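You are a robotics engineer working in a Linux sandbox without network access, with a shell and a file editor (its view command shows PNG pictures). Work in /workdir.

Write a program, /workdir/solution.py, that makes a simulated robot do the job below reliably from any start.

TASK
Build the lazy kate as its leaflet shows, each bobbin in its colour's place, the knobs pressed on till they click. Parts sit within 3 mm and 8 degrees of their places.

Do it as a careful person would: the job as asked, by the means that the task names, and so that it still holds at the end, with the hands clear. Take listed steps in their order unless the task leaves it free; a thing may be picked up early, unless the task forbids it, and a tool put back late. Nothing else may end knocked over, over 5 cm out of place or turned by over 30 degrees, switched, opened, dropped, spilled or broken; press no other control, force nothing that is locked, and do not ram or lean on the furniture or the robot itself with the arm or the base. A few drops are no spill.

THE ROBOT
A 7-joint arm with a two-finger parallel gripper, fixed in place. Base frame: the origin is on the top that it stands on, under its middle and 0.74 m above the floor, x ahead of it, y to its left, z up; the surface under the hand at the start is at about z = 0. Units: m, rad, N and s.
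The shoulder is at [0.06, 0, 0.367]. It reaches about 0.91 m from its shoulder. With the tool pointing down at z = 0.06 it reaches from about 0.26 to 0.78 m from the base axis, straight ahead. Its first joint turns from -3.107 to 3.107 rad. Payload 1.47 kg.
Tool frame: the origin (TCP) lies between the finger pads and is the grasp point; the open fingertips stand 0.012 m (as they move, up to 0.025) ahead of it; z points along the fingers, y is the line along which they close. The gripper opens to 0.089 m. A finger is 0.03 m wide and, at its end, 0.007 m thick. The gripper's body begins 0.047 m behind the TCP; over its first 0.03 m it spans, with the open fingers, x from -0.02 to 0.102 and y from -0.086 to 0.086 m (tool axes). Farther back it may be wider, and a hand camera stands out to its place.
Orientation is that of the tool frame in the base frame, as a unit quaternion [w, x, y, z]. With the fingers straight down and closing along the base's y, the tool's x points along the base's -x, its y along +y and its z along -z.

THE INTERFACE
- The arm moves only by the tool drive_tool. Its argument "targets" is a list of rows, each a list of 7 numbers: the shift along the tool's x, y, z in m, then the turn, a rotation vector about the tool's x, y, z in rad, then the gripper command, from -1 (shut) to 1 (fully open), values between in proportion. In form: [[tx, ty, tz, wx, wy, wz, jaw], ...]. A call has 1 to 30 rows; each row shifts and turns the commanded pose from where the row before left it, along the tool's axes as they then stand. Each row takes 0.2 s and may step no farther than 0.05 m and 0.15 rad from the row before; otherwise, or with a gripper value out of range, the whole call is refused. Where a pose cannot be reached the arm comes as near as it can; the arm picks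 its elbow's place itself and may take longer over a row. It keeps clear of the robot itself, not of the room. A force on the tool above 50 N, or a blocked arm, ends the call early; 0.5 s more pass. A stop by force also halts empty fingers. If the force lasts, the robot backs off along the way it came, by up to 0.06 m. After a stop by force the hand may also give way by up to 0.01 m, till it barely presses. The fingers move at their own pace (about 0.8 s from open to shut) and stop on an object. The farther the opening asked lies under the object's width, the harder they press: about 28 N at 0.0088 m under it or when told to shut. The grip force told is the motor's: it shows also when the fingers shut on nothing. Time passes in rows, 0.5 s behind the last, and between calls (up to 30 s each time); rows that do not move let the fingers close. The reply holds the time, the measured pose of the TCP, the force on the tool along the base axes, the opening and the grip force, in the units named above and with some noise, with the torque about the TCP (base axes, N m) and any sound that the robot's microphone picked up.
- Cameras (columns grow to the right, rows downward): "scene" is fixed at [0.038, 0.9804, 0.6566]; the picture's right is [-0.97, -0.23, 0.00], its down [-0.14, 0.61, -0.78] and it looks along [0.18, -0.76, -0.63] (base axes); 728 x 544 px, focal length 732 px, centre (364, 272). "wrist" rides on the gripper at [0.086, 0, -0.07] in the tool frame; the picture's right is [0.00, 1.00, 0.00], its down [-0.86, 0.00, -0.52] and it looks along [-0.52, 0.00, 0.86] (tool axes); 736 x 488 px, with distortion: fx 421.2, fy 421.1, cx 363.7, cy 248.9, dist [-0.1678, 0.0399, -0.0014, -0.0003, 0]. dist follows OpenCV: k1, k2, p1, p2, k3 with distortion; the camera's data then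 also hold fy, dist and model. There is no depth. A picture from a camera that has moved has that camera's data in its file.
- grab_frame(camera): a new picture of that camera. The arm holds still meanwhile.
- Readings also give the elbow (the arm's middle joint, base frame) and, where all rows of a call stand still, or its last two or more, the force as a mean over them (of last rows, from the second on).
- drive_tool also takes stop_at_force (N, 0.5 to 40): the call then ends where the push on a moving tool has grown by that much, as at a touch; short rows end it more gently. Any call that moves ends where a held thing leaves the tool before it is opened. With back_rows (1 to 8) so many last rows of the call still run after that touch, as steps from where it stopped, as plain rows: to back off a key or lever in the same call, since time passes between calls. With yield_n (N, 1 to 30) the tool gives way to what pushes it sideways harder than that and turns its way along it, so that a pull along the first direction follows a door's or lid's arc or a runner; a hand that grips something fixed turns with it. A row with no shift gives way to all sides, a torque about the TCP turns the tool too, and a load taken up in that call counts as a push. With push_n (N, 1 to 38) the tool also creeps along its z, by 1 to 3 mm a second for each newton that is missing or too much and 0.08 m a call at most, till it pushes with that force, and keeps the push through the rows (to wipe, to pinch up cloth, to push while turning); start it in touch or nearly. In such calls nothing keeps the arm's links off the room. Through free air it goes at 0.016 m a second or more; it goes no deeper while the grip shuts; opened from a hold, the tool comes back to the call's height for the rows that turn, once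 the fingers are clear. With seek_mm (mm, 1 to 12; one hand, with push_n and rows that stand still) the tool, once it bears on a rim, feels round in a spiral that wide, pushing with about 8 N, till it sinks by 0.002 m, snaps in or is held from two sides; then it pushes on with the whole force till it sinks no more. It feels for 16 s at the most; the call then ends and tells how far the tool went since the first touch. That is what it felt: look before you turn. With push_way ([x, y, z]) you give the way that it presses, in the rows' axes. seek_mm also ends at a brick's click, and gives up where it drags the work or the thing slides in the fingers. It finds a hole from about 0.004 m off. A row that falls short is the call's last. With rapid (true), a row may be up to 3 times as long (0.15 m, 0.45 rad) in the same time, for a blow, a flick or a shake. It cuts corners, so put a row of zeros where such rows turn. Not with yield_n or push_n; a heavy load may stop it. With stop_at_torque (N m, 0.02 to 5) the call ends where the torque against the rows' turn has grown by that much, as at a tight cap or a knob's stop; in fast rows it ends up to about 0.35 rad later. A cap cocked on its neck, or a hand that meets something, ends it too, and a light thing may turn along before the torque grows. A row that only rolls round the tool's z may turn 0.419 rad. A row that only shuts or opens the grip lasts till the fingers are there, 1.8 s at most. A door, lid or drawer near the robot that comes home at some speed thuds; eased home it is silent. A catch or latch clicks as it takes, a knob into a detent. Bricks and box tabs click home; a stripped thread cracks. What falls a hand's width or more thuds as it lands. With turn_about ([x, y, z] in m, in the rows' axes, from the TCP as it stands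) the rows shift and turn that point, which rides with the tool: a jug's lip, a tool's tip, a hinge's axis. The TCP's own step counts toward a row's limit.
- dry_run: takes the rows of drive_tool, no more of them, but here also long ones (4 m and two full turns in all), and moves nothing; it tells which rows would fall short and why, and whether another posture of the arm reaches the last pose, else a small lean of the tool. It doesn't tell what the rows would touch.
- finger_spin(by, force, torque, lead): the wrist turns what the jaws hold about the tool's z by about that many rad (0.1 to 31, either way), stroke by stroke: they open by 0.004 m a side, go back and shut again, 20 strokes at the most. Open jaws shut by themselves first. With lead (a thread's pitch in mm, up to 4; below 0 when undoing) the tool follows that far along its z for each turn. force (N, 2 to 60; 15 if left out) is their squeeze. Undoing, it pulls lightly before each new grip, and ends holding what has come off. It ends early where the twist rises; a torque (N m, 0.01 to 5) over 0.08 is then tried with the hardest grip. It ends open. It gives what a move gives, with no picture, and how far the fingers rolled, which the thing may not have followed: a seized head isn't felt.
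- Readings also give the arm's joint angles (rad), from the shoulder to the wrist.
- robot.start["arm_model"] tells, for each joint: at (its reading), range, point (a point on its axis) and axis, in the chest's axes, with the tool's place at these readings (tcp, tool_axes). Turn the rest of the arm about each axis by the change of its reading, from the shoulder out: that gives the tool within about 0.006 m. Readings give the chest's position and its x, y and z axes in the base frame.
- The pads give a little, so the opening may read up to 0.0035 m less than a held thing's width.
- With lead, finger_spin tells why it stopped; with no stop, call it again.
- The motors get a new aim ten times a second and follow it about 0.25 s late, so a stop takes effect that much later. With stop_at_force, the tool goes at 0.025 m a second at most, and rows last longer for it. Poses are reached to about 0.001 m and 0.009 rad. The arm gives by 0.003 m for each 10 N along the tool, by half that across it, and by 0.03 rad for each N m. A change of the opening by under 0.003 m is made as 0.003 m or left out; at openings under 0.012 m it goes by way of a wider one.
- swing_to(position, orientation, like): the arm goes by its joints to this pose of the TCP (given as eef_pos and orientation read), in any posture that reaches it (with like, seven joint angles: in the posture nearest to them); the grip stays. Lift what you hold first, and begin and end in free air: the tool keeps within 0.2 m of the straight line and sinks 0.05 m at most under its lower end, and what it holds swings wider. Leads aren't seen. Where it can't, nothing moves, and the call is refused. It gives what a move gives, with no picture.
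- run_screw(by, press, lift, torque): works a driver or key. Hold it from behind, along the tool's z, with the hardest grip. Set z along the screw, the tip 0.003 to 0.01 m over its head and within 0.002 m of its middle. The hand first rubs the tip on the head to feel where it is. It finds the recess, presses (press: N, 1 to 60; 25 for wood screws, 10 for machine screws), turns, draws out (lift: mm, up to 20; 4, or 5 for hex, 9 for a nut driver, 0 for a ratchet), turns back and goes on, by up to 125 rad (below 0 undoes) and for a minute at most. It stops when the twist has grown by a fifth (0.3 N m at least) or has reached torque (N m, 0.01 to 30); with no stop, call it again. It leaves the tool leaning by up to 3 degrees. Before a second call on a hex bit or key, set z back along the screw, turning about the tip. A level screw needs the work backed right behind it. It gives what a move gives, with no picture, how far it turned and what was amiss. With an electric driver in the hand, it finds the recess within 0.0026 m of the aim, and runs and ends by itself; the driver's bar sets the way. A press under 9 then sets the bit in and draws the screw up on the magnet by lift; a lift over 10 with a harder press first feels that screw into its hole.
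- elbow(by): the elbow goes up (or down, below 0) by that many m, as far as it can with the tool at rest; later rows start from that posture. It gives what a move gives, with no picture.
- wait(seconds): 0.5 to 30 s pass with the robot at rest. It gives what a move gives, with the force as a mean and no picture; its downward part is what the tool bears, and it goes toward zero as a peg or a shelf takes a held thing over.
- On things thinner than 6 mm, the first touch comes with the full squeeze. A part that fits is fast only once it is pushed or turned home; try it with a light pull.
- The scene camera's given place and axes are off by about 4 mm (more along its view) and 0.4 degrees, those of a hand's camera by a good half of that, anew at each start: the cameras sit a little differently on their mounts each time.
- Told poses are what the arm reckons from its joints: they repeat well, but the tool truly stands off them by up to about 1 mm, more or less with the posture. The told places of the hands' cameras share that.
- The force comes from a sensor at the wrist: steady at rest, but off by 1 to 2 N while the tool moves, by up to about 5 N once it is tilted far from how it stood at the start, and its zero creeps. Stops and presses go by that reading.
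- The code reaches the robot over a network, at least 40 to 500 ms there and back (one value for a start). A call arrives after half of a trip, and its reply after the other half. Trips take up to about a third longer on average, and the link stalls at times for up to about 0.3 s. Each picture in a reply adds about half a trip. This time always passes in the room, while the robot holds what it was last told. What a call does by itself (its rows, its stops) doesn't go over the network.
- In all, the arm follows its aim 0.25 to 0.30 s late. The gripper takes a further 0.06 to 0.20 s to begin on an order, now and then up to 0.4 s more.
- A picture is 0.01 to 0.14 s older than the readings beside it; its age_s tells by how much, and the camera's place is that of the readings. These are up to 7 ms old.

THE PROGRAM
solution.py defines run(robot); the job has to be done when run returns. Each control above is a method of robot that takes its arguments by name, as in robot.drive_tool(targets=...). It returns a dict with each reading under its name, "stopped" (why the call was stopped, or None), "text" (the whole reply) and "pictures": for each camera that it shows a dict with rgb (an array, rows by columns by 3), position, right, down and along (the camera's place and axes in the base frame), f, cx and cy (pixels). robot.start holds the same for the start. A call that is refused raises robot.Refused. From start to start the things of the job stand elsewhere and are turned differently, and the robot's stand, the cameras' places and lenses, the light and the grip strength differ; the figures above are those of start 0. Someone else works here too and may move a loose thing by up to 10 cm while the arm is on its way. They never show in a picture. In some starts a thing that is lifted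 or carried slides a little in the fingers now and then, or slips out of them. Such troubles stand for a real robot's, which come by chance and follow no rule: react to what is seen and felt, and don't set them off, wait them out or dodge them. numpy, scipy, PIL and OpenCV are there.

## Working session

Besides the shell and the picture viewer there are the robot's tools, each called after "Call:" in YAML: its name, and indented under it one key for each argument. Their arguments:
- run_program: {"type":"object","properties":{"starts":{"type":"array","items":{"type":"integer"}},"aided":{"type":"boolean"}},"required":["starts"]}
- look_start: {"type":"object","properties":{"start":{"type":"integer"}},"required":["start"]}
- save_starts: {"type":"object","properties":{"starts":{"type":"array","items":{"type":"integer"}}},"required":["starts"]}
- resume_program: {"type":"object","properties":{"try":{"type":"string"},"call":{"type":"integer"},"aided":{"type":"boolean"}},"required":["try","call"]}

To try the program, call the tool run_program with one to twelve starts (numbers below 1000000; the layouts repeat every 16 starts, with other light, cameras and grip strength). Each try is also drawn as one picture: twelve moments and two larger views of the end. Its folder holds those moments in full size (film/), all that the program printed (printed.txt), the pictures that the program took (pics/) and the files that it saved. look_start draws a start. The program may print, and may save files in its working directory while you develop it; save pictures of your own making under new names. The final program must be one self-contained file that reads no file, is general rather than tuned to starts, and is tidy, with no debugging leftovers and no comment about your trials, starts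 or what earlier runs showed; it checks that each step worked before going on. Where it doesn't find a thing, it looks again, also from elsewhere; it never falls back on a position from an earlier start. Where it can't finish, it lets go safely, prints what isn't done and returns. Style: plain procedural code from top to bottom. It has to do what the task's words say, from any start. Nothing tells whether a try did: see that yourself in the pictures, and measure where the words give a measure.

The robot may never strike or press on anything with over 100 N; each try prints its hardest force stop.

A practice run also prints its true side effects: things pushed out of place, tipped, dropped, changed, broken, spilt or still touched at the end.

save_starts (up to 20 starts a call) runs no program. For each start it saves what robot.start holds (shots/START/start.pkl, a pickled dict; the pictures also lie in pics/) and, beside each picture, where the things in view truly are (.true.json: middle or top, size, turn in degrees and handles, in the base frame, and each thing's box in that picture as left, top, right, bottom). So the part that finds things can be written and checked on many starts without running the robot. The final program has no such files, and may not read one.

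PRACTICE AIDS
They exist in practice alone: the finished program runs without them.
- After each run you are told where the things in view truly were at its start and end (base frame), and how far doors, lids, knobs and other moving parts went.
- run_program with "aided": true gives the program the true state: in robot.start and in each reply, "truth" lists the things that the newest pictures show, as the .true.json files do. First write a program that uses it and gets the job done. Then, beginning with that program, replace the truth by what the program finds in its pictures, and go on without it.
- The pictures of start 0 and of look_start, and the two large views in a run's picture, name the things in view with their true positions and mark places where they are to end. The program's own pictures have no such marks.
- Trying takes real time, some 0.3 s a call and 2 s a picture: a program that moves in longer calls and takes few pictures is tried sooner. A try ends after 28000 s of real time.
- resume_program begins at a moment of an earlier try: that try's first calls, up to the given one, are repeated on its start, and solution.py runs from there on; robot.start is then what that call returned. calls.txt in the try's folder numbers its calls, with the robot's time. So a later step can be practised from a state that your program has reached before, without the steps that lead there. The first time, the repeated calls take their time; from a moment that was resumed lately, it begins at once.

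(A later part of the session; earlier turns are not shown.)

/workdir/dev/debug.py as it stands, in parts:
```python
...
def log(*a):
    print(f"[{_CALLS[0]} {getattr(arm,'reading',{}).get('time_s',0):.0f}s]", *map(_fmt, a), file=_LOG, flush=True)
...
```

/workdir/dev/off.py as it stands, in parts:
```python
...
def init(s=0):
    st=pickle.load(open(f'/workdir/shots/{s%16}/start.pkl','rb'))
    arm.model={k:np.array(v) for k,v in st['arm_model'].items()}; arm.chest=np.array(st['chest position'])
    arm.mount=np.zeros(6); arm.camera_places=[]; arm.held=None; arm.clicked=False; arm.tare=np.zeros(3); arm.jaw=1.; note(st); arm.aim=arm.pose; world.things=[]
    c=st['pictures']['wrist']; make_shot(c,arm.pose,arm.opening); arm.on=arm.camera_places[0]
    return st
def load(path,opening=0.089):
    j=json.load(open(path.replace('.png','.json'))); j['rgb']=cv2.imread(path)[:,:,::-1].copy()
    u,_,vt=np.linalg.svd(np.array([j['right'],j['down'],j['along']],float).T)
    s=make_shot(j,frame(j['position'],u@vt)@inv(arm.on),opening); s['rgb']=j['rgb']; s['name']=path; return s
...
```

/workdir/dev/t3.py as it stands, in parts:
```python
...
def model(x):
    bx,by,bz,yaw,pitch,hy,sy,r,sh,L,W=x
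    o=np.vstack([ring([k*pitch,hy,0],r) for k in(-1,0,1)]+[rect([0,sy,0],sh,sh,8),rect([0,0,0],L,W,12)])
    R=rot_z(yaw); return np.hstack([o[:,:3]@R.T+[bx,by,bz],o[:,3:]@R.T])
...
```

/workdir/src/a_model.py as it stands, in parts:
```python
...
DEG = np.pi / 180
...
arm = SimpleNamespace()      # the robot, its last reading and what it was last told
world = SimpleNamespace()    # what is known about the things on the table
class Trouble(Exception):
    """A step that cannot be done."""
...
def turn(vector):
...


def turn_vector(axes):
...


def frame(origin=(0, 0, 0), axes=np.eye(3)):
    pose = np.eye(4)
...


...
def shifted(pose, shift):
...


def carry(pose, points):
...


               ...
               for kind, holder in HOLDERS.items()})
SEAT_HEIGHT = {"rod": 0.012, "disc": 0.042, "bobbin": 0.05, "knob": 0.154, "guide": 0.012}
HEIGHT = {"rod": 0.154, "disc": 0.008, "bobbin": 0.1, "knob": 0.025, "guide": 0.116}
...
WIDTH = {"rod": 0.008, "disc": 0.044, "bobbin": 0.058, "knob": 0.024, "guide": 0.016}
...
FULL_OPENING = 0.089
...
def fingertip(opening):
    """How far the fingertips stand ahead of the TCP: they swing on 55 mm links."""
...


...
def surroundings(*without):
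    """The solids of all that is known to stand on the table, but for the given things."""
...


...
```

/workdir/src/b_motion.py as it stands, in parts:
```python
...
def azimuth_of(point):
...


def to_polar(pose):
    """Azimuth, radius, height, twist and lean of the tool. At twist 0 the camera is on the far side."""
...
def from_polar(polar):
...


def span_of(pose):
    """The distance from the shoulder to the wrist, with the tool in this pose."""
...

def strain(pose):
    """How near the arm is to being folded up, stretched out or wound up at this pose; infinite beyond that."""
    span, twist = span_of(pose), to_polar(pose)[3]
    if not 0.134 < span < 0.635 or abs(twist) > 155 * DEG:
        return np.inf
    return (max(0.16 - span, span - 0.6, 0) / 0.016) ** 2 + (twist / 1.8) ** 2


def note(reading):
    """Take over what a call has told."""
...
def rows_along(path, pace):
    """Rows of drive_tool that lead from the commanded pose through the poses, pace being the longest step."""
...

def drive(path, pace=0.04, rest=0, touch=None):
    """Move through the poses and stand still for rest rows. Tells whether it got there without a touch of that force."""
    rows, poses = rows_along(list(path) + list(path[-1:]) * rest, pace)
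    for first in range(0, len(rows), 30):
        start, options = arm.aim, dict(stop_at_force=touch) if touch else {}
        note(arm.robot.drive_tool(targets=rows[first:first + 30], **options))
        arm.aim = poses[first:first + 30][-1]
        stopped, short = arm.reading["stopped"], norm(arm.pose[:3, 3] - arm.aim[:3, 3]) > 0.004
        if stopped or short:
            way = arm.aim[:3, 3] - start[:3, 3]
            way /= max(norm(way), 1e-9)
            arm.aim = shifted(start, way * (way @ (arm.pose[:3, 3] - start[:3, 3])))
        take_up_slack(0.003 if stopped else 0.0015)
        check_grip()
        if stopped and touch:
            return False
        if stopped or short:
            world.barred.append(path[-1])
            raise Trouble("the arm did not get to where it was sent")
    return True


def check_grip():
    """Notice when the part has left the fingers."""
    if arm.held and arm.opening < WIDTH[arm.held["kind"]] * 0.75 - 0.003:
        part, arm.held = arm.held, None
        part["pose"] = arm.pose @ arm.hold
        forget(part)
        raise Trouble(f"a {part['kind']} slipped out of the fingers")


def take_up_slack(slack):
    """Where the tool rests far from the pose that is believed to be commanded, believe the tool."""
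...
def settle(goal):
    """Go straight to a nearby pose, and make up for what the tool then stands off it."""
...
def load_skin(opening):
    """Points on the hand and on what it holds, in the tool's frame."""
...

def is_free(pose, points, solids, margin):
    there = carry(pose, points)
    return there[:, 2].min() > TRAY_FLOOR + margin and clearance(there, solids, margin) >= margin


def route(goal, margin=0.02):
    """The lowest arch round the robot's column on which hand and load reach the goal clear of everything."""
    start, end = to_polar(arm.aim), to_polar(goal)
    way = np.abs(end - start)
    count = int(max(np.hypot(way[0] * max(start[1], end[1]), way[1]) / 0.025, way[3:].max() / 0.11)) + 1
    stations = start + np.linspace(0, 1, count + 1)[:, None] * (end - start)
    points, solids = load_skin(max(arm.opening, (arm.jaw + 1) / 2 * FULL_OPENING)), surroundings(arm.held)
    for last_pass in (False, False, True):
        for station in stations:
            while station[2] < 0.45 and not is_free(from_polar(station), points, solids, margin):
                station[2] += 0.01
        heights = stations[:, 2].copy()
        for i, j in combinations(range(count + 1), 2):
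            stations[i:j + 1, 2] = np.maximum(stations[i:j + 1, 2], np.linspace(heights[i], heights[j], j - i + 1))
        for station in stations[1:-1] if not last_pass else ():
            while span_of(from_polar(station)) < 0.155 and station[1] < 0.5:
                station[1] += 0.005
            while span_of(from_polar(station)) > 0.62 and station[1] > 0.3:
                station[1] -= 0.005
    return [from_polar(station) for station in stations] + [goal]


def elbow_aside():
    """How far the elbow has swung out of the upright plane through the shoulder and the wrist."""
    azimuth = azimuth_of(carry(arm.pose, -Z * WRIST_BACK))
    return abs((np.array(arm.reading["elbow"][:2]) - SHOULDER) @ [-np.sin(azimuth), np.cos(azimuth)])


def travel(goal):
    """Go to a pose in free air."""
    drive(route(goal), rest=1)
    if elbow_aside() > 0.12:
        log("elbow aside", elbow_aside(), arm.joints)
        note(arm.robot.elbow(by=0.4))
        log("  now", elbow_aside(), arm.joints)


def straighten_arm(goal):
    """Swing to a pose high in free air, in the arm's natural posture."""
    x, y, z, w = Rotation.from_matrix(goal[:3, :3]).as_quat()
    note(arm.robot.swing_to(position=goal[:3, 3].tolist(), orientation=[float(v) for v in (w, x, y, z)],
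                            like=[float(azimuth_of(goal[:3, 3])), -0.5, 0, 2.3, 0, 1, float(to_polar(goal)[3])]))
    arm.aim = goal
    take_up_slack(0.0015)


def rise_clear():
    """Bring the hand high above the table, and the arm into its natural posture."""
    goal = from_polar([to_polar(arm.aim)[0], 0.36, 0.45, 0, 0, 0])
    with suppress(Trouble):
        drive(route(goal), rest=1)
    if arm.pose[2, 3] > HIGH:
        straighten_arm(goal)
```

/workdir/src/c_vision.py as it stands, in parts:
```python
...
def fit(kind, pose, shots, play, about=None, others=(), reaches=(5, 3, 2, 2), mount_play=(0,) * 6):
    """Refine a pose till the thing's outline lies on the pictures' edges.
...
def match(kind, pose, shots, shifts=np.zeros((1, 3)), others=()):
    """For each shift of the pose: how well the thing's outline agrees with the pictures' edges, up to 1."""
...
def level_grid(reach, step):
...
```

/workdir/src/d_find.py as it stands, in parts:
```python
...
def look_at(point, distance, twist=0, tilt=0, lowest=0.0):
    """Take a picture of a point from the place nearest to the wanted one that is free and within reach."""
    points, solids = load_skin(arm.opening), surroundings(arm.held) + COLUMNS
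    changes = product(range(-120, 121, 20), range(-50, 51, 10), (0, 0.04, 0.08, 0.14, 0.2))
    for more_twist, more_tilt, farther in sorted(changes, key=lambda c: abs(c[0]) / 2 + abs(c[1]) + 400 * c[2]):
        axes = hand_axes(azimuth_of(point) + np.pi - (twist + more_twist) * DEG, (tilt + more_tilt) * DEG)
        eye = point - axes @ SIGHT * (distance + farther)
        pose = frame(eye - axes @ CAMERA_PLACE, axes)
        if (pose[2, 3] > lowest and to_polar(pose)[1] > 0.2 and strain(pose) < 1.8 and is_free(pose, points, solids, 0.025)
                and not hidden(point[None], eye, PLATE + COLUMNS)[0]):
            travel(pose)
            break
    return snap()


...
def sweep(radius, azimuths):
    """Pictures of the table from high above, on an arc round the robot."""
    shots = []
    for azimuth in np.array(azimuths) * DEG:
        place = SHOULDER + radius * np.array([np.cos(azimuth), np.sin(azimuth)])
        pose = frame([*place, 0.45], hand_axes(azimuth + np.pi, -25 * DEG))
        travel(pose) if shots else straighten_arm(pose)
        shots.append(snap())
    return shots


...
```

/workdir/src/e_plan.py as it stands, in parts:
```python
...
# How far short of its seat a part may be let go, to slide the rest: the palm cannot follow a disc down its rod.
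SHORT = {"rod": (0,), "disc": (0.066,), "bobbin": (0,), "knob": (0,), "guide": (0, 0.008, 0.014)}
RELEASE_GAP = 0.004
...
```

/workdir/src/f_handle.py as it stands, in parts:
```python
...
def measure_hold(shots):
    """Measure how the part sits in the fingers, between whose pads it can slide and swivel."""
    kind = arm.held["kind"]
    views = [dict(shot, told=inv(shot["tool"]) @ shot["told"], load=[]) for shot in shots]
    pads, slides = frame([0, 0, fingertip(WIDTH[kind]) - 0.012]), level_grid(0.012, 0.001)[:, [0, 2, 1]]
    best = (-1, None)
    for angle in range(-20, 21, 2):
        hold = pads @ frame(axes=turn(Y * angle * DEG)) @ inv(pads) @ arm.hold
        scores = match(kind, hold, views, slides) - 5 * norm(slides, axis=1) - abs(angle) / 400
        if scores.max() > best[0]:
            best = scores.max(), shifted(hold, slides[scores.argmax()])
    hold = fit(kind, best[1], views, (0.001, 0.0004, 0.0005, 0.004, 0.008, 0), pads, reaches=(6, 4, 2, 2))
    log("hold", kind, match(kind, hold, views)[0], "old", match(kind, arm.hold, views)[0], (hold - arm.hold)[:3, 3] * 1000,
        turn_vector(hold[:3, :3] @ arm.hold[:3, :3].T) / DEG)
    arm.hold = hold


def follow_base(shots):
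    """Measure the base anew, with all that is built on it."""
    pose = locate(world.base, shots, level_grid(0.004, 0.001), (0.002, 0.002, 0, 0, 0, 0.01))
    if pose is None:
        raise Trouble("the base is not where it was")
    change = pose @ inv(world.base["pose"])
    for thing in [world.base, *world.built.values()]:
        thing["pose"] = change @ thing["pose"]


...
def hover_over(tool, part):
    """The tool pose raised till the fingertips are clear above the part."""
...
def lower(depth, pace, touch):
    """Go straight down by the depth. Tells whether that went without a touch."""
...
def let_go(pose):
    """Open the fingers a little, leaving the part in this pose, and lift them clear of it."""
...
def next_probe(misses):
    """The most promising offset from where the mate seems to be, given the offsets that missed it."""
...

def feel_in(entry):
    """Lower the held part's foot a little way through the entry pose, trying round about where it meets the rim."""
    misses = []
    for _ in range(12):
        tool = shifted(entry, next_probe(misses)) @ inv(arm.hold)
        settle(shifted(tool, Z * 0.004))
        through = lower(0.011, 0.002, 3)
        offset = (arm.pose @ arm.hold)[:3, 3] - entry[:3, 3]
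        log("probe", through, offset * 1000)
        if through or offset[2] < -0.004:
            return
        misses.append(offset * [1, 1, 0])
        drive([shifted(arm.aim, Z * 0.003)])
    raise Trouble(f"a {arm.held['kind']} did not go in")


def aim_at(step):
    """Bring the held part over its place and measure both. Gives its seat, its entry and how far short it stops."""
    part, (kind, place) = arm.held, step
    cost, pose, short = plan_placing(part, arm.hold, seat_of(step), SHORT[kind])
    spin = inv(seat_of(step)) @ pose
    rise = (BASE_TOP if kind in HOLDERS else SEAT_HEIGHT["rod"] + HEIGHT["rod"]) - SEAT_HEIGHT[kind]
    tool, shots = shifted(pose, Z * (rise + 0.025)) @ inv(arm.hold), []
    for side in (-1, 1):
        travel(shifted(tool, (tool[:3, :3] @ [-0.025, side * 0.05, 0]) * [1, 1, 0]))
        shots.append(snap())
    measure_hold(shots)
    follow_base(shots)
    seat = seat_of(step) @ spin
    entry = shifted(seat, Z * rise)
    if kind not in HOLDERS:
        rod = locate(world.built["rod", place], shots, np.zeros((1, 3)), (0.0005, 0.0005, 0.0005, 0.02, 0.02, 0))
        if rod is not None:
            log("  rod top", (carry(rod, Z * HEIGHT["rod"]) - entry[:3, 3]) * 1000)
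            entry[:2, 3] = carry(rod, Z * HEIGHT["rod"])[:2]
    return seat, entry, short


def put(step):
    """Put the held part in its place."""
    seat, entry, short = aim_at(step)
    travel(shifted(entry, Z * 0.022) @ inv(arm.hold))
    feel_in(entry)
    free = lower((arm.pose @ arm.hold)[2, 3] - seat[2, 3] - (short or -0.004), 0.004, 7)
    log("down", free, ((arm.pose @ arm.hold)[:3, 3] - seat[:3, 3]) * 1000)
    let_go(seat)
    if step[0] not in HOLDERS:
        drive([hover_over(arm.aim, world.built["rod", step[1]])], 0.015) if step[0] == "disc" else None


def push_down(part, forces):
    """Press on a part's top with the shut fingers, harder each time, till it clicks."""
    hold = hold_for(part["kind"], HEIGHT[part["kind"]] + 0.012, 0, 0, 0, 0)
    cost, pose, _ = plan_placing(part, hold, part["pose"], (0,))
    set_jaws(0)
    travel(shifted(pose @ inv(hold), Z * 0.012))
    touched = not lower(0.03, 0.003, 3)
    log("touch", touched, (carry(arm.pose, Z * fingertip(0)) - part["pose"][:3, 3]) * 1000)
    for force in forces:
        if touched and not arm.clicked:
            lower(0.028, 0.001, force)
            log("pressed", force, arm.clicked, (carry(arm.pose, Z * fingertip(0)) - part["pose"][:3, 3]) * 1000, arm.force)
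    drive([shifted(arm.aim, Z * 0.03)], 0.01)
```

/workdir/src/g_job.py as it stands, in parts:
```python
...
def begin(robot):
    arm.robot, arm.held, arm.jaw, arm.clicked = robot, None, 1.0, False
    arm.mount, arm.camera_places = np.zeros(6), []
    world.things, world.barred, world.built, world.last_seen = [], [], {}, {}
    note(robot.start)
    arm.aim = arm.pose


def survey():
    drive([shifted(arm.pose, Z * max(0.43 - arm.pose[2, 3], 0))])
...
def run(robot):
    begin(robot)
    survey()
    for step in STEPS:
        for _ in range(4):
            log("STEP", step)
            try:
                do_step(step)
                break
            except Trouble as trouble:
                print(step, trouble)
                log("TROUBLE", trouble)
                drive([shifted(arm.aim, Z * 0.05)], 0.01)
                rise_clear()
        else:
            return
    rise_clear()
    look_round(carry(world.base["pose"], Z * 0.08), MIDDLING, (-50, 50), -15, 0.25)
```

```bash
cd /workdir && sed -n '/STEP/,$p' runs/011_start7/log.txt | grep -v "plan \|locate base" | sed 's/out of reach, approached as far as the arm can/OOR/' | cut -c1-130 | head -120
```

```text
[57 170s] STEP ('rod', 0)
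[59 179s] locate rod 0.74 [0.39, 0.26, 0.0]
[69 198s] hold rod 0.76 old 0.39 [-1.77, -1.56, 7.96] [0.25, 0.04, -0.0]
[73 205s] probe True [0.02, 0.19, -6.06]
[74 206s] down False [0.37, 0.7, 13.65]
[77 209s] locate rod 0.12 [-0.36, 0.11, 13.15]
[77 209s] STEP ('rod', 1)
[79 217s] locate rod 0.70 [0.23, 0.24, 0.0]
[89 235s] hold rod 0.77 old 0.51 [0.76, -1.2, 0.93] [0.05, -0.02, -0.0]
[93 241s] probe False [0.47, 0.32, -1.3]
[97 246s] probe True [-0.23, -0.48, -7.3]
[98 248s] down False [0.21, -0.52, -1.3]
[101 251s] locate rod 0.76 [-0.24, -0.31, -0.29]
[101 251s] STEP ('rod', 2)
[103 263s] locate rod 0.75 [0.15, 0.55, 0.0]
[113 280s] hold rod 0.81 old 0.45 [2.61, -1.31, -0.86] [0.14, 1.95, 0.0]
[117 287s] probe True [0.19, -0.1, -7.13]
[118 289s] down False [0.22, -0.52, 0.68]
[121 292s] locate rod 0.80 [-0.05, -0.47, -0.09]
[121 292s] STEP ('disc', 0)
[123 298s] locate disc 0.94 [0.89, 0.35, 0.0]
[133 314s] hold disc 0.68 old 0.27 [-0.93, -0.52, 2.6] [0.04, -2.26, -0.0]
[133 314s] locate rod -0.04 [-0.06, 0.04, -0.01]
[137 321s] probe True [0.27, 0.5, -6.83]
[138 324s] down True [0.74, 0.73, 66.77]
[142 328s] locate disc 0.16 [0.02, 0.12, 5.64]
[142 328s] STEP ('disc', 1)
[144 339s] locate disc 0.93 [1.2, 0.47, 0.0]
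[154 356s] hold disc 0.80 old 0.08 [4.17, -1.01, -1.83] [0.05, 1.66, 0.0]
[154 356s] locate rod 0.71 [0.12, -0.06, 0.36]
[154 356s]   rod top [0.29, -0.6, 0.36]
[157 362s] probe True [0.32, 0.56, -7.18]
[158 365s] down True [1.11, 0.37, 66.32]
[162 369s] locate disc 0.79 [0.09, -0.05, -0.85]
[162 369s] STEP ('disc', 2)
[164 384s] locate disc 0.13 [-4.13, 8.25, 0.0]
[164 384s] TROUBLE a disc is not where it was
[167 391s] STEP ('disc', 2)
[173 408s] candidates disc [0.92 0.20 0.25 0.21]
[175 417s] locate disc 0.91 [0.0, 0.68, 0.0]
[185 431s] hold disc 0.78 old 0.10 [4.32, -1.01, -1.99] [0.09, 1.37, 0.0]
[185 431s] locate rod 0.71 [0.19, -0.12, -0.11]
[185 431s]   rod top [0.55, -0.54, -0.11]
[189 438s] probe True [-0.21, 0.62, -6.8]
[190 441s] down True [0.64, -0.22, 65.1]
[194 445s] locate disc 0.77 [-0.03, -0.34, 0.43]
[194 445s] STEP ('bobbin', 0)
[196 452s] locate bobbin 0.75 [0.09, -0.22, 0.0]
[205 465s] hold bobbin 0.83 old 0.51 [-0.23, -0.85, -0.48] [-0.18, 0.47, -0.0]
[205 465s] locate rod -0.05 [-0.01, 0.01, 0.0]
[209 472s] probe True [0.13, -0.6, -6.52]
[210 479s] down False [-0.97, -0.6, 2.28]
[213 482s] locate bobbin 0.17 [0.2, -0.05, -2.61]
[213 482s] STEP ('bobbin', 1)
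[215 487s] locate bobbin 0.74 [0.24, -0.09, 0.0]
[225 503s] hold bobbin 0.80 old 0.61 [0.11, -1.28, -0.44] [0.16, -0.01, -0.0]
[225 503s] locate rod 0.42 [0.18, 0.04, -0.06]
[229 510s] probe True [0.1, 0.38, -6.57]
[230 517s] down False [1.5, 0.48, 0.23]
[233 519s] locate bobbin 0.88 [1.11, -0.2, 0.37]
[233 519s] STEP ('bobbin', 2)
[235 528s] locate bobbin 0.74 [0.54, -0.12, 0.0]
[245 544s] hold bobbin 0.87 old 0.57 [-0.16, -1.21, -0.57] [0.1, -0.09, 0.0]
[245 544s] locate rod 0.53 [0.06, -0.14, 0.08]
[245 544s]   rod top [0.38, -0.43, 0.08]
[249 551s] probe True [0.26, -0.49, -6.92]
[250 558s] down False [1.63, -0.5, 0.28]
[253 561s] locate bobbin 0.85 [0.32, -0.54, 0.31]
[253 561s] STEP ('knob', 0)
[255 570s] locate knob 0.90 [1.25, -0.01, 0.0]
[265 587s] hold knob 0.62 old 0.15 [2.04, -1.18, 1.09] [0.05, 3.9, 0.0]
[265 587s] locate rod 0.08 [0.01, 0.01, -0.02]
[269 594s] probe True [0.34, 0.51, -7.26]
[270 595s] down True [0.24, 0.21, -3.06]
[273 598s] locate knob 0.17 [0.24, -0.21, 5.18]
[276 604s] touch False [0.11, -1.14, 20.44]
[277 605s] STEP ('knob', 1)
[279 614s] locate knob 0.95 [0.96, -0.09, 0.0]
[289 631s] hold knob 0.45 old 0.36 [3.55, -0.24, -1.09] [0.01, 9.99, 0.0]
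[289 631s] locate rod 0.33 [0.03, 0.0, 0.11]
[293 637s] probe False [0.71, -0.28, 1.01]
[297 642s] probe False [-0.29, 0.22, 1.21]
[301 646s] probe False [0.11, -1.38, 1.31]
[305 650s] probe False [0.71, 0.12, 0.91]
[309 655s] probe False [-0.49, -0.38, 1.31]
[313 659s] probe False [-0.69, 1.02, 1.11]
[317 663s] probe False [0.61, 0.72, 1.01]
[321 668s] probe False [-1.09, 0.82, 1.11]
[325 672s] probe False [-1.89, -1.18, 1.21]
[328 675s] probe False [-1.09, -0.48, 1.01]
[331 678s] probe False [2.01, -0.78, 0.71]
[335 683s] probe False [-0.09, 1.52, 0.81]
[336 684s] TROUBLE a knob did not go in
[339 690s] STEP ('knob', 1)
[343 695s] hold knob 0.75 old 0.48 [-3.08, -0.89, 1.68] [0.06, -8.3, -0.0]
[343 695s] locate rod 0.52 [0.06, -0.0, 0.37]
[343 695s]   rod top [0.74, -0.01, 0.37]
[347 702s] probe False [1.39, 0.45, -0.79]
[351 706s] probe False [0.77, -0.5, -1.0]
[355 711s] probe True [-0.53, -0.2, -7.2]
[356 711s]   ! drive_tool {'heard': 'snap'}
[356 712s] down False [0.84, 0.17, -0.8]
[359 715s] locate knob 0.80 [-0.02, -0.3, -0.27]
[362 721s] touch True [0.05, 0.69, 25.34]
[363 722s] STEP ('knob', 2)
[365 741s] locate knob 0.94 [1.22, 0.22, 0.0]
[375 757s] hold knob 0.64 old 0.25 [4.01, -0.42, -4.49] [0.02, 7.92, 0.0]
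[375 757s] locate rod 0.48 [0.03, -0.02, 0.12]
[375 757s]   rod top [0.79, -0.29, 0.12]
[379 764s] probe False [0.62, 0.35, 1.05]
[383 768s] probe False [0.42, -0.35, 0.95]
[387 772s] probe False [0.52, 0.05, 1.15]
[391 776s] probe False [-0.58, 0.15, 1.05]
[395 781s] probe False [-0.78, -0.75, 1.05]
[399 785s] probe False [0.02, 0.85, 0.75]
[403 789s] probe False [0.82, -1.45, 0.65]
[407 794s] probe False [-1.08, 0.75, 1.15]
[411 798s] probe False [1.32, 0.15, 0.65]
[415 802s] probe False [0.12, -1.65, 0.85]
[419 807s] probe False [1.42, 1.85, 0.45]
```

```bash
cd /workdir && cat > dev/holds.py <<'E'
from off import *
for d in sys.argv[1:]:
    S=pickle.load(open(f'/workdir/runs/{d}/shots.pkl','rb')); print(d)
    for i,s in enumerate(S):
        if s['held'] and not S[i+1 if i+1<len(S) else i]['held']:
            k=s['held']; P=s['pose']; tr=s['truth']; tr=tr['things'] if isinstance(tr,dict) else tr
            c=[t for t in tr if t['name'].split()[-1]==k]
            mid=lambda h:carry(h,Z*HEIGHT[k]/2)
            if not c: print(s['call'],k,'no truth'); continue
            t=min(c,key=lambda t:norm(t['centre']-carry(P,mid(s['hold']))))
            true=carry(inv(P),t['centre']); h2=S[min(i+1,len(S)-1)]['hold']
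            print(s['call'],k,'true-planned',np.round((true-mid(s['hold']))*1000,1),'true-measured',np.round((true-mid(h2))*1000,1),'tilt',t['tilt'],'tooltilt %.0f'%(np.arccos(-P[2,2])/DEG),'aside %.0f'%(s['hold'][0,3]*1000),'open %.1f'%(s['opening']*1000))
E
cd dev; python3 holds.py 011_start7 011_start0 011_start13
```

```text
011_start7
69 rod true-planned [ 1.5  0.  -0.8] true-measured [ 3.3  1.3 -8.8] tilt 0 tooltilt 0 aside 0 open 8.1
89 rod true-planned [ 1.3 -0.2 -0.1] true-measured [ 0.5  0.9 -1. ] tilt 0 tooltilt 5 aside 10 open 8.1
113 rod true-planned [ 1.5 -0.3 -0.7] true-measured [ 1.4  0.9 -0.3] tilt 0 tooltilt 10 aside 22 open 8.1
133 disc true-planned [ 1.2 -0.5  0.1] true-measured [ 1.9  0.  -2.5] tilt 0 tooltilt 0 aside -0 open 42.8
154 disc true-planned [ 2.6 -0.5 -0.4] true-measured [-1.5  0.5  1.4] tilt 1 tooltilt 5 aside 0 open 42.5
185 disc true-planned [ 1.9 -0.  -0.5] true-measured [-2.3  1.   1.4] tilt 0 tooltilt 10 aside 1 open 43.7
205 bobbin true-planned [-1.1  0.7 -0.6] true-measured [-0.5  1.7 -0.1] tilt 0 tooltilt 0 aside 0 open 57.7
225 bobbin true-planned [-0.7  0.4  0.1] true-measured [-0.9  1.6  0.5] tilt 0 tooltilt 5 aside 9 open 56.1
245 bobbin true-planned [-1.3 -0.5 -0.1] true-measured [-1.3  0.6  0.5] tilt 0 tooltilt 10 aside 16 open 55.5
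265 knob true-planned [ 1.2  0.1 -0.5] true-measured [-0.   1.2 -1.6] tilt 0 tooltilt 0 aside 0 open 23.9
343 knob true-planned [-1.3  0.7  0.2] true-measured [-0.1  1.6 -1.3] tilt 8 tooltilt 10 aside 4 open 23.9
431 knob true-planned [-1.2  0.1 -2.5] true-measured [ 0.7  0.8 -0.7] tilt 10 tooltilt 18 aside 6 open 23.6
456 guide true-planned [ 0.9  0.4 -0.5] true-measured [ 1.4  1.1 -0.8] tilt 0 tooltilt 14 aside 23 open 17.7
011_start0
65 rod true-planned [ 1.7  0.4 -0.3] true-measured [0.8 0.8 0.6] tilt 0 tooltilt 0 aside 0 open 7.9
89 rod true-planned [ 1.3 -0.5 -0.5] true-measured [0.9 0.3 0.4] tilt 0 tooltilt 0 aside -0 open 7.9
113 rod true-planned [ 1.8 -0.6 -0.7] true-measured [1.3 0.3 0.2] tilt 0 tooltilt 0 aside 1 open 7.9
133 disc true-planned [1.2 0.1 0.4] true-measured [1.2 0.8 0.6] tilt 0 tooltilt 0 aside -0 open 42.5
154 disc true-planned [ 1.3  0.6 -0.5] true-measured [0.1 1.4 0.7] tilt 0 tooltilt 0 aside 1 open 43.6
177 disc true-planned [ 1.8 -0.2 -1.1] true-measured [ 0.7  0.6 -0.2] tilt 0 tooltilt 10 aside 1 open 44.0
198 bobbin true-planned [ 0.8 -0.6  0.5] true-measured [0.8 0.2 0.6] tilt 0 tooltilt 1 aside 1 open 56.1
217 bobbin true-planned [ 0.7 -0.1  0.4] true-measured [1.4 0.7 0.4] tilt 0 tooltilt 1 aside -1 open 56.3
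237 bobbin true-planned [0.1 0.2 0.1] true-measured [0.8 0.9 0.3] tilt 0 tooltilt 1 aside -0 open 57.2
258 knob true-planned [ 2.2 -0.3  0. ] true-measured [ 1.7  0.5 -0.3] tilt 0 tooltilt 0 aside -0 open 24.0
289 knob true-planned [ 0.3  0.4 -0.4] true-measured [ 0.7  1.2 -0.4] tilt 0 tooltilt 0 aside -0 open 23.5
316 knob true-planned [ 1.4  0.3 -0.2] true-measured [ 1.5  1.  -0.5] tilt 0 tooltilt 15 aside 4 open 23.5
011_start13
69 rod true-planned [-0.4  0.3 -0.5] true-measured [-0.4  1.1  1.4] tilt 0 tooltilt 0 aside -1 open 7.9
89 rod true-planned [ 0.1 -0.1 -0.5] true-measured [-0.7  0.7 -3.4] tilt 0 tooltilt 0 aside -0 open 7.9
119 rod true-planned [-1.1  0.3  0.1] true-measured [-2.   1.1 -1.7] tilt 0 tooltilt 0 aside -1 open 7.9
146 disc true-planned [-0.3 -0.   0.1] true-measured [-0.6  0.8 -0.4] tilt 0 tooltilt 0 aside -0 open 43.6
166 disc true-planned [ 1.7 -0.2 -0.2] true-measured [-0.6  0.6 -0.5] tilt 0 tooltilt 0 aside 0 open 42.2
187 disc true-planned [ 0.2 -0.3  0. ] true-measured [-0.8  0.4  0. ] tilt 0 tooltilt 0 aside 11 open 43.6
220 bobbin true-planned [-0.9  1.2  0.1] true-measured [-1.   1.2  0.2] tilt 0 tooltilt 1 aside 1 open 57.1
240 bobbin true-planned [-1.7  0.5 -0.6] true-measured [-1.2  1.2  0. ] tilt 0 tooltilt 20 aside -30 open 55.4
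260 bobbin true-planned [-1.8 -0.1 -0.2] true-measured [-1.7  0.5  0.5] tilt 0 tooltilt 0 aside 0 open 56.4
```

```bash
cd /workdir && tail -4 runs/011_start5/log.txt | cut -c1-250; tail -9 runs/011_start7/log.txt | cut -c1-200; cat > dev/moved.py <<'E'
from off import *
for d in sys.argv[1:]:
    S=pickle.load(open(f'/workdir/runs/{d}/shots.pkl','rb')); seen={}
    for s in S:
        tr=s['truth']; tr=tr['things'] if isinstance(tr,dict) else tr
        for t in tr or []:
            k=t['name'].split()[-1]; c=np.array(t['centre'])
            if c[2]<.14 and all(norm(c-o)>.004 for o in seen.get(k,[])):
                seen.setdefault(k,[]).append(c)
                B=[x for x in s['things'] if x['kind']=='base']
                on=B and np.all(np.abs(carry(inv(B[0]['pose']),c)[:2])<[.15,.065]) and t['tilt']<5 and k!='base'
                if s['call']>50 and not on and s['held']!=k: print(d,s['call'],k,c,'tilt',t['tilt'],'yaw',t['yaw'])
E
cd dev; python3 moved.py 011_start7 011_start0 011_start13
```

```text
[24 63s]   now 0.06 [0.78, -0.5, 0.35, 2.53, -0.11, 0.84, 0.85]
[31 82s] candidates bobbin [0.84 0.82 0.78 0.18 0.17]
[31 82s] candidates disc [0.26 0.27]
[31 82s] candidates knob [0.26 0.25 0.22 0.23 0.20]
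[455 892s]   now 0.23 [1.14, -1.86, -1.47, 3.16, -1.21, 1.93, 1.32]
[456 892s] hold guide 0.87 old 0.82 [0.06, -0.84, 0.15] [0.14, 0.58, -0.0]
[456 892s] locate base 0.97 [1.26, 0.17, 0.0]
[457 894s] elbow aside 0.27 [1.55, -1.47, -1.43, 3.01, -1.16, 1.51, 1.48]
[458 894s]   ! elbow {'out of reach, approached as far as the arm can': 'row 1'}
[458 896s]   now 0.04 [0.74, -0.58, -0.22, 3.12, 0.04, 0.81, 0.61]
[461 900s] probe True [0.35, -0.22, -6.87]
[462 901s] down True [0.25, -0.32, 14.13]
[465 904s] locate guide 0.82 [-0.01, -0.09, 3.24]
011_start7 77 rod [0.212 0.132 0.041] tilt 93 yaw -28.0
011_start7 123 disc [ 0.189 -0.16   0.01 ] tilt 0 yaw -92.0
011_start7 142 disc [0.256 0.209 0.046] tilt 24 yaw -2.0
011_start7 213 bobbin [0.257 0.208 0.096] tilt 11 yaw 89.0Traceback (most recent call last):
  File "/workdir/dev/moved.py", line 12, in <module>
    if s['call']>50 and not on and s['held']!=k: print(d,s['call'],k,c,'tilt',t['tilt'],'yaw',t['yaw'])
                                                                              ~^^^^^^^^
KeyError: 'tilt'
```

```bash
cd /workdir && cat > dev/ed.py <<'E'
def sub(path, old, new, count=1):
    path='/workdir/'+path
    s=open(path).read()
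    assert old in s, (path, old)
    open(path,'w').write(s.replace(old,new,count))
def between(path, a, b, new):
    path='/workdir/'+path
    s=open(path).read(); i=s.index(a); j=s.index(b,i) if b else len(s)
    open(path,'w').write(s[:i]+new+s[j:])
E
cd dev && python3 - <<'E'
from ed import *
sub('src/a_model.py','"guide": 0.012}','"guide": 0.014}')
sub('src/e_plan.py','"guide": (0, 0.008, 0.014)','"guide": (0, 0.006, 0.012)')
sub('src/b_motion.py','''    return (max(0.16 - span, span - 0.6, 0) / 0.016) ** 2 + (twist / 1.8) ** 2
''','''    sideways = pose[:3, 2] @ turn(Z * azimuth_of(pose[:3, 3])) @ Y
    return (max(0.16 - span, span - 0.6, 0) / 0.016) ** 2 + (twist / 1.8) ** 2 + (sideways / (3 * span - 0.2)) ** 2


def tool_at(joints):
    """The tool's pose at these joint angles."""
    pose = arm.model["tool"]
    for axis, point, change in reversed(list(zip(arm.model["axis"], arm.model["point"], joints - arm.model["at"]))):
        axes = turn(axis * change)
        pose = frame(point - axes @ point, axes) @ pose
    return pose


def posture_for(pose):
    """The joint angles for a pose, with upper arm and forearm rolled as little as may be; None if there are none."""
    def misfit(joints):
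        error = inv(pose) @ tool_at(joints)
        return np.r_[error[:3, 3], 0.3 * turn_vector(error[:3, :3]), 0.002 * joints[[2, 4]]]

    azimuth, _, _, twist, _, _ = to_polar(pose)
    low, high = arm.model["range"].T
    found = least_squares(misfit, np.clip([azimuth, -0.2, 0, 2.3, 0, 1, twist], low, high), bounds=(low, high), max_nfev=40)
    return found.x if norm(found.fun[:6]) < 0.001 else None
''')
between('src/b_motion.py','def drive(path','def check_grip','''def drive(path, pace=0.04, rest=0, touch=None):
    """Move through the poses and stand still for rest rows. Tells whether it got there without a touch of that force."""
    rows, poses = rows_along(list(path) + list(path[-1:]) * rest, pace)
    for first in range(0, len(rows), 30):
        start, options = arm.aim, dict(stop_at_force=touch) if touch else {}
        note(arm.robot.drive_tool(targets=rows[first:first + 30], **options))
        arm.aim = poses[first:first + 30][-1]
        stopped, lagging = arm.reading["stopped"], norm(arm.pose[:3, 3] - arm.aim[:3, 3]) > 0.003
        short = lagging and "out of reach" in arm.reading["text"]
        if stopped or short:
            way = arm.aim[:3, 3] - start[:3, 3]
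            way /= max(norm(way), 1e-9)
            arm.aim = shifted(start, way * (way @ (arm.pose[:3, 3] - start[:3, 3])))
        take_up_slack(0.003 if stopped else 0.0015)
        check_grip()
        if short or (stopped and not touch):
            world.barred.append(path[-1])
            raise Trouble("the arm did not get to where it was sent")
        if touch and (stopped or lagging):
            return False
    return True


''')
between('src/b_motion.py','def route(goal','    start, end = to_polar(arm.aim)','''def route(goal, points, solids):
    """Stations of the lowest arch round the robot's column on which the hand's points pass clear of the solids."""
''')
sub('src/b_motion.py','''    points, solids = load_skin(max(arm.opening, (arm.jaw + 1) / 2 * FULL_OPENING)), surroundings(arm.held)
    for last_pass''','''    for last_pass''')
sub('src/b_motion.py','points, solids, margin):\n                station[2]','points, solids, 0.022):\n                station[2]')
between('src/b_motion.py','    return [from_polar(station) for station in stations] + [goal]',None,'''    return [from_polar(station) for station in stations]


def is_swing_free(joints, points, solids):
    """Whether the hand stays clear, and near the straight line, while all joints go evenly to these angles."""
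    steps = int(np.abs(joints - arm.joints).max() / 0.05) + 3
    poses = [tool_at(angles) for angles in np.linspace(arm.joints, joints, steps)]
    places = np.array([pose[:3, 3] for pose in poses])
    return (norm(places - np.linspace(places[0], places[-1], steps), axis=1).max() < 0.15
            and places[:, 2].min() > places[[0, -1], 2].min() - 0.035
            and all(is_free(pose, points, solids, 0.012) for pose in poses[1:-1]))


def swing(goal, joints):
    """Go by the joints to a pose in free air. Tells whether the robot would."""
    x, y, z, w = Rotation.from_matrix(goal[:3, :3]).as_quat().tolist()
    try:
        note(arm.robot.swing_to(position=goal[:3, 3].tolist(), orientation=[w, x, y, z], like=joints.tolist()))
    except arm.robot.Refused as refusal:
        log("refused", refusal)
        return False
    if np.abs(arm.joints - joints).max() > 0.15:
        log("other posture", joints, arm.joints)
    arm.aim = goal
    take_up_slack(0.0015)
    check_grip()
    if arm.reading["stopped"]:
        raise Trouble("the arm was stopped on its way")
    return True


def travel(goal):
    """Go to a pose in free air. Long legs are swung by the joints, which keeps the elbow up."""
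    points, solids = load_skin(max(arm.opening, (arm.jaw + 1) / 2 * FULL_OPENING)), surroundings(arm.held)
    stations, last = route(goal, points, solids), posture_for(goal)
    if last is not None and np.abs(last - arm.joints)[:6].max() > 0.45:
        if stations[0][2, 3] > arm.aim[2, 3] + 0.005 or abs((arm.jaw + 1) / 2 * FULL_OPENING - arm.opening) > 0.01 and not arm.held:
            drive(stations[:1], rest=1)
        stations = stations[1:]
        while stations:
            count = len(stations)
            while count:
                joints = posture_for(stations[count - 1])
                if joints is not None and is_swing_free(joints, points, solids) and swing(stations[count - 1], joints):
                    break
                count = count * 2 // 3
            if not count:
                log("leg driven")
                drive(stations[:3])
            stations = stations[count or 3:]
    if stations or norm(arm.aim - goal) > 0.001:
        drive(stations + [goal], rest=1)


def rise_clear():
    """Bring the hand high above the table."""
    with suppress(Trouble):
        drive([shifted(arm.aim, Z * 0.05)], 0.01)
    travel(from_polar([to_polar(arm.aim)[0], 0.36, 0.42, 0, 0, 0]))
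''')
sub('src/d_find.py','travel(pose) if shots else straighten_arm(pose)','travel(pose)')
sub('src/g_job.py','''    arm.aim = arm.pose
''','''    arm.aim = arm.pose
    arm.model = {name: np.array(values) for name, values in robot.start["arm_model"].items()}
    arm.model.update(tool=arm.pose, point=arm.model["point"] + robot.start["chest position"])
''')
sub('src/g_job.py','''                drive([shifted(arm.aim, Z * 0.05)], 0.01)
''','')
between('src/f_handle.py','def feel_in','def aim_at','''def feel_in(entry, bite):
    """Lower the held part's foot through the entry pose by the bite, trying round about where it meets the rim."""
    misses, above = [], 0.02
    for _ in range(12):
        settle(shifted(entry, next_probe(misses) + Z * above) @ inv(arm.hold))
        through = lower(above + bite, 0.002, 3)
        offset = (arm.pose @ arm.hold)[:3, 3] - entry[:3, 3]
        log("probe", through, offset * 1000)
        if through or offset[2] < -0.7 * bite:
            return
        misses.append(offset * [1, 1, 0])
        above = max(offset[2], 0) + 0.004
        drive([shifted(arm.aim, Z * (above - offset[2]))])
    raise Trouble(f"a {arm.held['kind']} did not go in")


''')
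between('src/f_handle.py','def put(step)','def push_down','''def put(step):
    """Put the held part in its place."""
    seat, entry, short = aim_at(step)
    depth = entry[2, 3] - seat[2, 3] - short
    travel(shifted(entry, Z * 0.024) @ inv(arm.hold))
    feel_in(entry, min(depth - 0.003 * (short == 0), 0.018))
    rest = (arm.pose @ arm.hold)[2, 3] - seat[2, 3] - (short or -0.012)
    free = rest < 0.001 or lower(rest, 0.004, 7)
    log("down", free, ((arm.pose @ arm.hold)[:3, 3] - seat[:3, 3]) * 1000)
    let_go(seat)
    if step[0] == "disc":
        drive([hover_over(arm.aim, world.built["rod", step[1]])], 0.015)


''')
between('src/f_handle.py','    pads, slides = frame(','def follow_base','''    pads, slides = frame([0, 0, fingertip(WIDTH[kind]) - 0.012]), level_grid(0.012, 0.001)[:, [0, 2, 1]]
    play = (0.001, 0.0004, 0.0005, 0.004, 0.008, 0)
    kept = fit(kind, arm.hold, views, play, pads, reaches=(6, 4, 2, 2))
    best = (-1, None)
    for angle in range(-20, 21, 2):
        hold = pads @ frame(axes=turn(Y * angle * DEG)) @ inv(pads) @ kept
        scores = match(kind, hold, views, slides) - 3 * norm(slides, axis=1) - abs(angle) / 400
        if scores.max() > best[0]:
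            best = scores.max(), shifted(hold, slides[scores.argmax()])
    slid = fit(kind, best[1], views, play, pads, reaches=(4, 2, 2))
    for name, hold in (("kept", kept), ("slid", slid)):
        log("hold", name, match(kind, hold, views)[0], (hold - arm.hold)[:3, 3] * 1000,
            turn_vector(hold[:3, :3] @ arm.hold[:3, :3].T) / DEG)
    arm.hold = slid if match(kind, slid, views)[0] > match(kind, kept, views)[0] + 0.08 else kept


''')
sub('dev/off.py',"    c=st['pictures']['wrist'];","    arm.model.update(tool=arm.pose,point=arm.model['point']+arm.chest)\n    c=st['pictures']['wrist'];")
sub('dev/moved.py',"t['tilt']<5","t.get('tilt',0)<5"); sub('dev/moved.py',"'tilt',t['tilt'],'yaw',t['yaw']","'tilt',t.get('tilt'),'yaw',t.get('yaw')")
open('/workdir/dev/debug.py','a').write('''_run = run
def run(robot):
    try: _run(robot)
    except Exception:
        import traceback; log('CRASH', traceback.format_exc()[-900:]); print('CRASH')
''')
E
cd .. && python3 dev/build.py debug && cd dev && python3 - <<'E'
from off import *
init(0); np.set_printoptions(precision=2,suppress=True)
for pol in ([.3,.4,.3,0,0,0],[.3,.25,.06,0,0,0],[.3,.25,.06,1,0,0.1],[-.8,.17,.11,.8,0,.26],[1,.75,.1,2,0,.5],[1,.3,.45,0,0,-.44],[1,.3,.45,1.4,0,-.44],[1,.2,.03,-2.5,0,0]):
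    t=time.time(); P=from_polar(pol); q=posture_for(P); print(pol,round(span_of(P),3),round(strain(P),1),q,round(time.time()-t,3))
print(tool_at(np.array([1.14, -1.86, -1.47, 3.16, -1.21, 1.93, 1.32]))[:3,3])
E
```

```text
[0.3, 0.4, 0.3, 0, 0, 0] 0.371 0.0 [ 0.3  -0.2  -0.    2.33  0.    1.01  0.  ] 0.016
[0.3, 0.25, 0.06, 0, 0, 0] 0.184 0.0 [0.3  0.15 0.   2.99 0.   0.   0.  ] 0.013
[0.3, 0.25, 0.06, 1, 0, 0.1] 0.174 0.4 [ 0.88  0.19 -0.42  3.02  0.19 -0.09  0.98] 0.046
[-0.8, 0.17, 0.11, 0.8, 0, 0.26] 0.064 inf [-2.1  -0.89  1.27  3.16 -1.65 -0.67  2.47] 0.049
[1, 0.75, 0.1, 2, 0, 0.5] 0.734 inf None 0.041
[1, 0.3, 0.45, 0, 0, -0.44] 0.478 0.0 [ 1.   -0.22 -0.    1.89  0.    1.91  0.  ] 0.009
[1, 0.3, 0.45, 1.4, 0, -0.44] 0.408 0.8 [ 0.85 -0.49 -0.13  2.17  0.34  1.64  1.13] 0.021
[1, 0.2, 0.03, -2.5, 0, 0] 0.153 2.1 [ 1.    0.33 -0.    3.09  0.   -0.28 -2.5 ] 0.015
[0.15 0.07 0.15]
```

Call:
run_program:
  starts: [0,7,13,5]
  aided: true

```text
start 0: the program ran to its end; ended at 472 s after 297 calls; force stops 0; side effects: kate rod1 is still touched; picture: runs/012_start0/film.png
truly, at the start (base frame, m): kate base middle [0.273, 0.214, 0.017], turned -99.0 degrees; bobbin rod middle [0.383, -0.024, 0.087], turned -90.0 degrees; leather brake disc middle [0.286, -0.032, 0.01], turned 82.0 degrees; plying bobbin middle [0.374, 0.497, 0.056], turned 43.0 degrees; bobbin rod middle [0.383, -0.094, 0.087], turned -90.0 degrees; leather brake disc middle [0.223, -0.093, 0.01], turned -88.0 degrees; plying bobbin middle [0.192, 0.581, 0.056], turned -93.0 degrees; bobbin rod middle [0.383, -0.164, 0.087], turned -90.0 degrees; leather brake disc middle [0.303, -0.166, 0.01], turned -90.0 degrees; plying bobbin middle [0.188, 0.484, 0.056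], turned -68.0 degrees; yarn guide middle [0.337, 0.609, 0.068], turned -78.0 degrees; rod knob middle [0.228, -0.029, 0.019], turned -90.0 degrees; rod knob middle [0.224, -0.155, 0.019], turned 70.0 degrees; rod knob middle [0.16, -0.213, 0.013], turned -91.0 degrees; lazy kate tray middle [0.276, 0.533, 0.015], turned -78.0 degrees; lazy kate leaflet middle [0.554, 0.222, 0.133], turned -91.0 degrees
truly, at the end (base frame, m): kate base middle [0.273, 0.214, 0.017], turned -99.0 degrees; bobbin rod middle [0.383, -0.024, 0.087], turned -90.0 degrees; leather brake disc middle [0.286, -0.032, 0.01], turned 82.0 degrees; plying bobbin middle [0.374, 0.497, 0.056], turned 43.0 degrees; bobbin rod middle [0.282, 0.275, 0.376], turned -27.0 degrees; leather brake disc middle [0.223, -0.093, 0.01], turned -88.0 degrees; plying bobbin middle [0.192, 0.581, 0.056], turned -93.0 degrees; bobbin rod middle [0.383, -0.164, 0.087], turned -90.0 degrees; leather brake disc middle [0.303, -0.166, 0.01], turned -90.0 degrees; plying bobbin middle [0.188, 0.484, 0.056], turned -68.0 degrees; yarn guide middle [0.337, 0.609, 0.068], turned -78.0 degrees; rod knob middle [0.228, -0.029, 0.019], turned -90.0 degrees; rod knob middle [0.224, -0.155, 0.019], turned 70.0 degrees; rod knob middle [0.16, -0.213, 0.013], turned -91.0 degrees; lazy kate leaflet middle [0.554, 0.222, 0.133], turned -91.0 degrees
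('rod', 0) a rod did not go in
('rod', 0) a rod did not go in
('rod', 0) a rod did not go in
('rod', 0) a rod did not go in

start 7: the program ran to its end; ended at 743 s after 462 calls; force stops 0; side effects: none; picture: runs/012_start7/film.png
truly, at the start (base frame, m): kate base middle [0.225, 0.109, 0.017], turned -94.0 degrees; bobbin rod middle [0.322, -0.155, 0.087], turned -93.0 degrees; leather brake disc middle [0.242, -0.148, 0.01], turned -93.0 degrees; plying bobbin middle [0.285, 0.403, 0.056], turned 93.0 degrees; bobbin rod middle [0.317, -0.224, 0.087], turned -93.0 degrees; leather brake disc middle [0.238, -0.22, 0.01], turned -93.0 degrees; plying bobbin middle [0.265, 0.486, 0.056], turned -43.0 degrees; bobbin rod middle [0.313, -0.294, 0.087], turned -93.0 degrees; leather brake disc middle [0.233, -0.292, 0.01], turned -93.0 degrees; plying bobbin middle [0.18, 0.363, 0.056], turned -90.0 degrees; yarn guide middle [0.326, 0.475, 0.068], turned -90.0 degrees; rod knob middle [0.167, -0.218, 0.019], turned -75.0 degrees; rod knob middle [0.394, -0.236, 0.013], turned 112.0 degrees; rod knob middle [0.145, -0.263, 0.019], turned -130.0 degrees; lazy kate tray middle [0.25, 0.413, 0.015], turned -90.0 degrees
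truly, at the end (base frame, m): kate base middle [0.225, 0.109, 0.017], turned -94.0 degrees; plying bobbin middle [0.249, 0.202, 0.1], turned 74.0 degrees; plying bobbin middle [0.242, 0.107, 0.1], turned -62.0 degrees; plying bobbin middle [0.235, 0.012, 0.1], turned -154.0 degrees; yarn guide middle [0.182, 0.112, 0.072], turned -94.0 degrees; rod knob middle [0.25, 0.203, 0.167], turned 42.0 degrees; rod knob middle [0.243, 0.107, 0.167], turned 137.0 degrees; rod knob middle [0.236, 0.013, 0.167], turned -104.0 degrees; lazy kate leaflet middle [0.498, 0.118, 0.133], turned -89.0 degrees; lazy kate tray middle [0.25, 0.413, 0.015], turned -90.0 degrees

start 13: the program ran to its end; ended at 749 s after 404 calls; force stops 0; side effects: none; picture: runs/012_start13/film.png
truly, at the start (base frame, m): kate base middle [0.479, 0.079, 0.017], turned -138.0 degrees; bobbin rod middle [0.381, -0.131, 0.087], turned -136.0 degrees; leather brake disc middle [0.353, -0.087, 0.01], turned -124.0 degrees; plying bobbin middle [0.698, 0.191, 0.056], turned -67.0 degrees; bobbin rod middle [0.33, -0.18, 0.087], turned -136.0 degrees; leather brake disc middle [0.287, -0.149, 0.01], turned 128.0 degrees; plying bobbin middle [0.723, 0.359, 0.056], turned -135.0 degrees; bobbin rod middle [0.28, -0.229, 0.087], turned -136.0 degrees; leather brake disc middle [0.223, -0.173, 0.01], turned -136.0 degrees; plying bobbin middle [0.66, 0.302, 0.056], turned -101.0 degrees; yarn guide middle [0.812, 0.279, 0.068], turned -135.0 degrees; rod knob middle [0.161, -0.138, 0.019], turned -175.0 degrees; rod knob middle [0.236, -0.065, 0.019], turned 55.0 degrees; rod knob middle [0.197, -0.093, 0.019], turned -166.0 degrees; lazy kate tray middle [0.716, 0.288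, 0.015], turned -135.0 degrees
truly, at the end (base frame, m): kate base middle [0.479, 0.079, 0.017], turned -138.0 degrees; plying bobbin middle [0.561, 0.13, 0.1], turned -70.0 degrees; leather brake disc middle [0.561, 0.13, 0.046], turned 176.0 degrees; plying bobbin middle [0.491, 0.065, 0.1], turned -152.0 degrees; leather brake disc middle [0.491, 0.066, 0.046], turned 0.0 degrees; plying bobbin middle [0.42, 0.002, 0.1], turned -134.0 degrees; yarn guide middle [0.45, 0.111, 0.072], turned -138.0 degrees; rod knob middle [0.42, 0.002, 0.167], turned -119.0 degrees; rod knob middle [0.561, 0.13, 0.167], turned 68.0 degrees; rod knob middle [0.491, 0.066, 0.167], turned -124.0 degrees; lazy kate leaflet middle [0.696, -0.085, 0.133], turned -134.0 degrees; lazy kate tray middle [0.275, -0.122, 0.016], turned -136.0 degrees; lazy kate tray middle [0.716, 0.288, 0.015], turned -135.0 degrees

start 5: the program ran to its end; ended at 917 s after 455 calls; force stops 0; side effects: none; picture: runs/012_start5/film.png
truly, at the start (base frame, m): kate base middle [0.289, 0.021, 0.017], turned -87.0 degrees; bobbin rod middle [0.382, -0.22, 0.087], turned -90.0 degrees; leather brake disc middle [0.302, -0.218, 0.01], turned -90.0 degrees; plying bobbin middle [0.383, 0.253, 0.056], turned -86.0 degrees; bobbin rod middle [0.382, -0.29, 0.087], turned -90.0 degrees; leather brake disc middle [0.302, -0.29, 0.01], turned -90.0 degrees; plying bobbin middle [0.261, 0.389, 0.056], turned -177.0 degrees; bobbin rod middle [0.382, -0.36, 0.087], turned -90.0 degrees; leather brake disc middle [0.302, -0.362, 0.01], turned -90.0 degrees; plying bobbin middle [0.243, 0.229, 0.056], turned 9.0 degrees; yarn guide middle [0.377, 0.372, 0.068], turned -90.0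 degrees; rod knob middle [0.227, -0.225, 0.019], turned -90.0 degrees; rod knob middle [0.209, -0.31, 0.019], turned -119.0 degrees; rod knob middle [0.242, -0.386, 0.019], turned -113.0 degrees; lazy kate tray middle [0.302, 0.31, 0.015], turned -90.0 degrees; lazy kate leaflet middle [0.553, 0.052, 0.133], turned -90.0 degrees
truly, at the end (base frame, m): kate base middle [0.289, 0.021, 0.017], turned -87.0 degrees; plying bobbin middle [0.301, 0.116, 0.1], turned -98.0 degrees; plying bobbin middle [0.307, 0.022, 0.1], turned 127.0 degrees; plying bobbin middle [0.312, -0.074, 0.1], turned -49.0 degrees; yarn guide middle [0.246, 0.018, 0.072], turned -87.0 degrees; rod knob middle [0.302, 0.116, 0.167], turned -12.0 degrees; rod knob middle [0.307, 0.022, 0.167], turned -101.0 degrees; rod knob middle [0.313, -0.074, 0.167], turned -35.0 degrees; lazy kate leaflet middle [0.553, 0.052, 0.133], turned -90.0 degrees; lazy kate tray middle [0.302, 0.31, 0.015], turned -90.0 degrees; lazy kate tray middle [0.302, -0.29, 0.016], turned -90.0 degrees
('bobbin', 2) a bobbin did not go in
```

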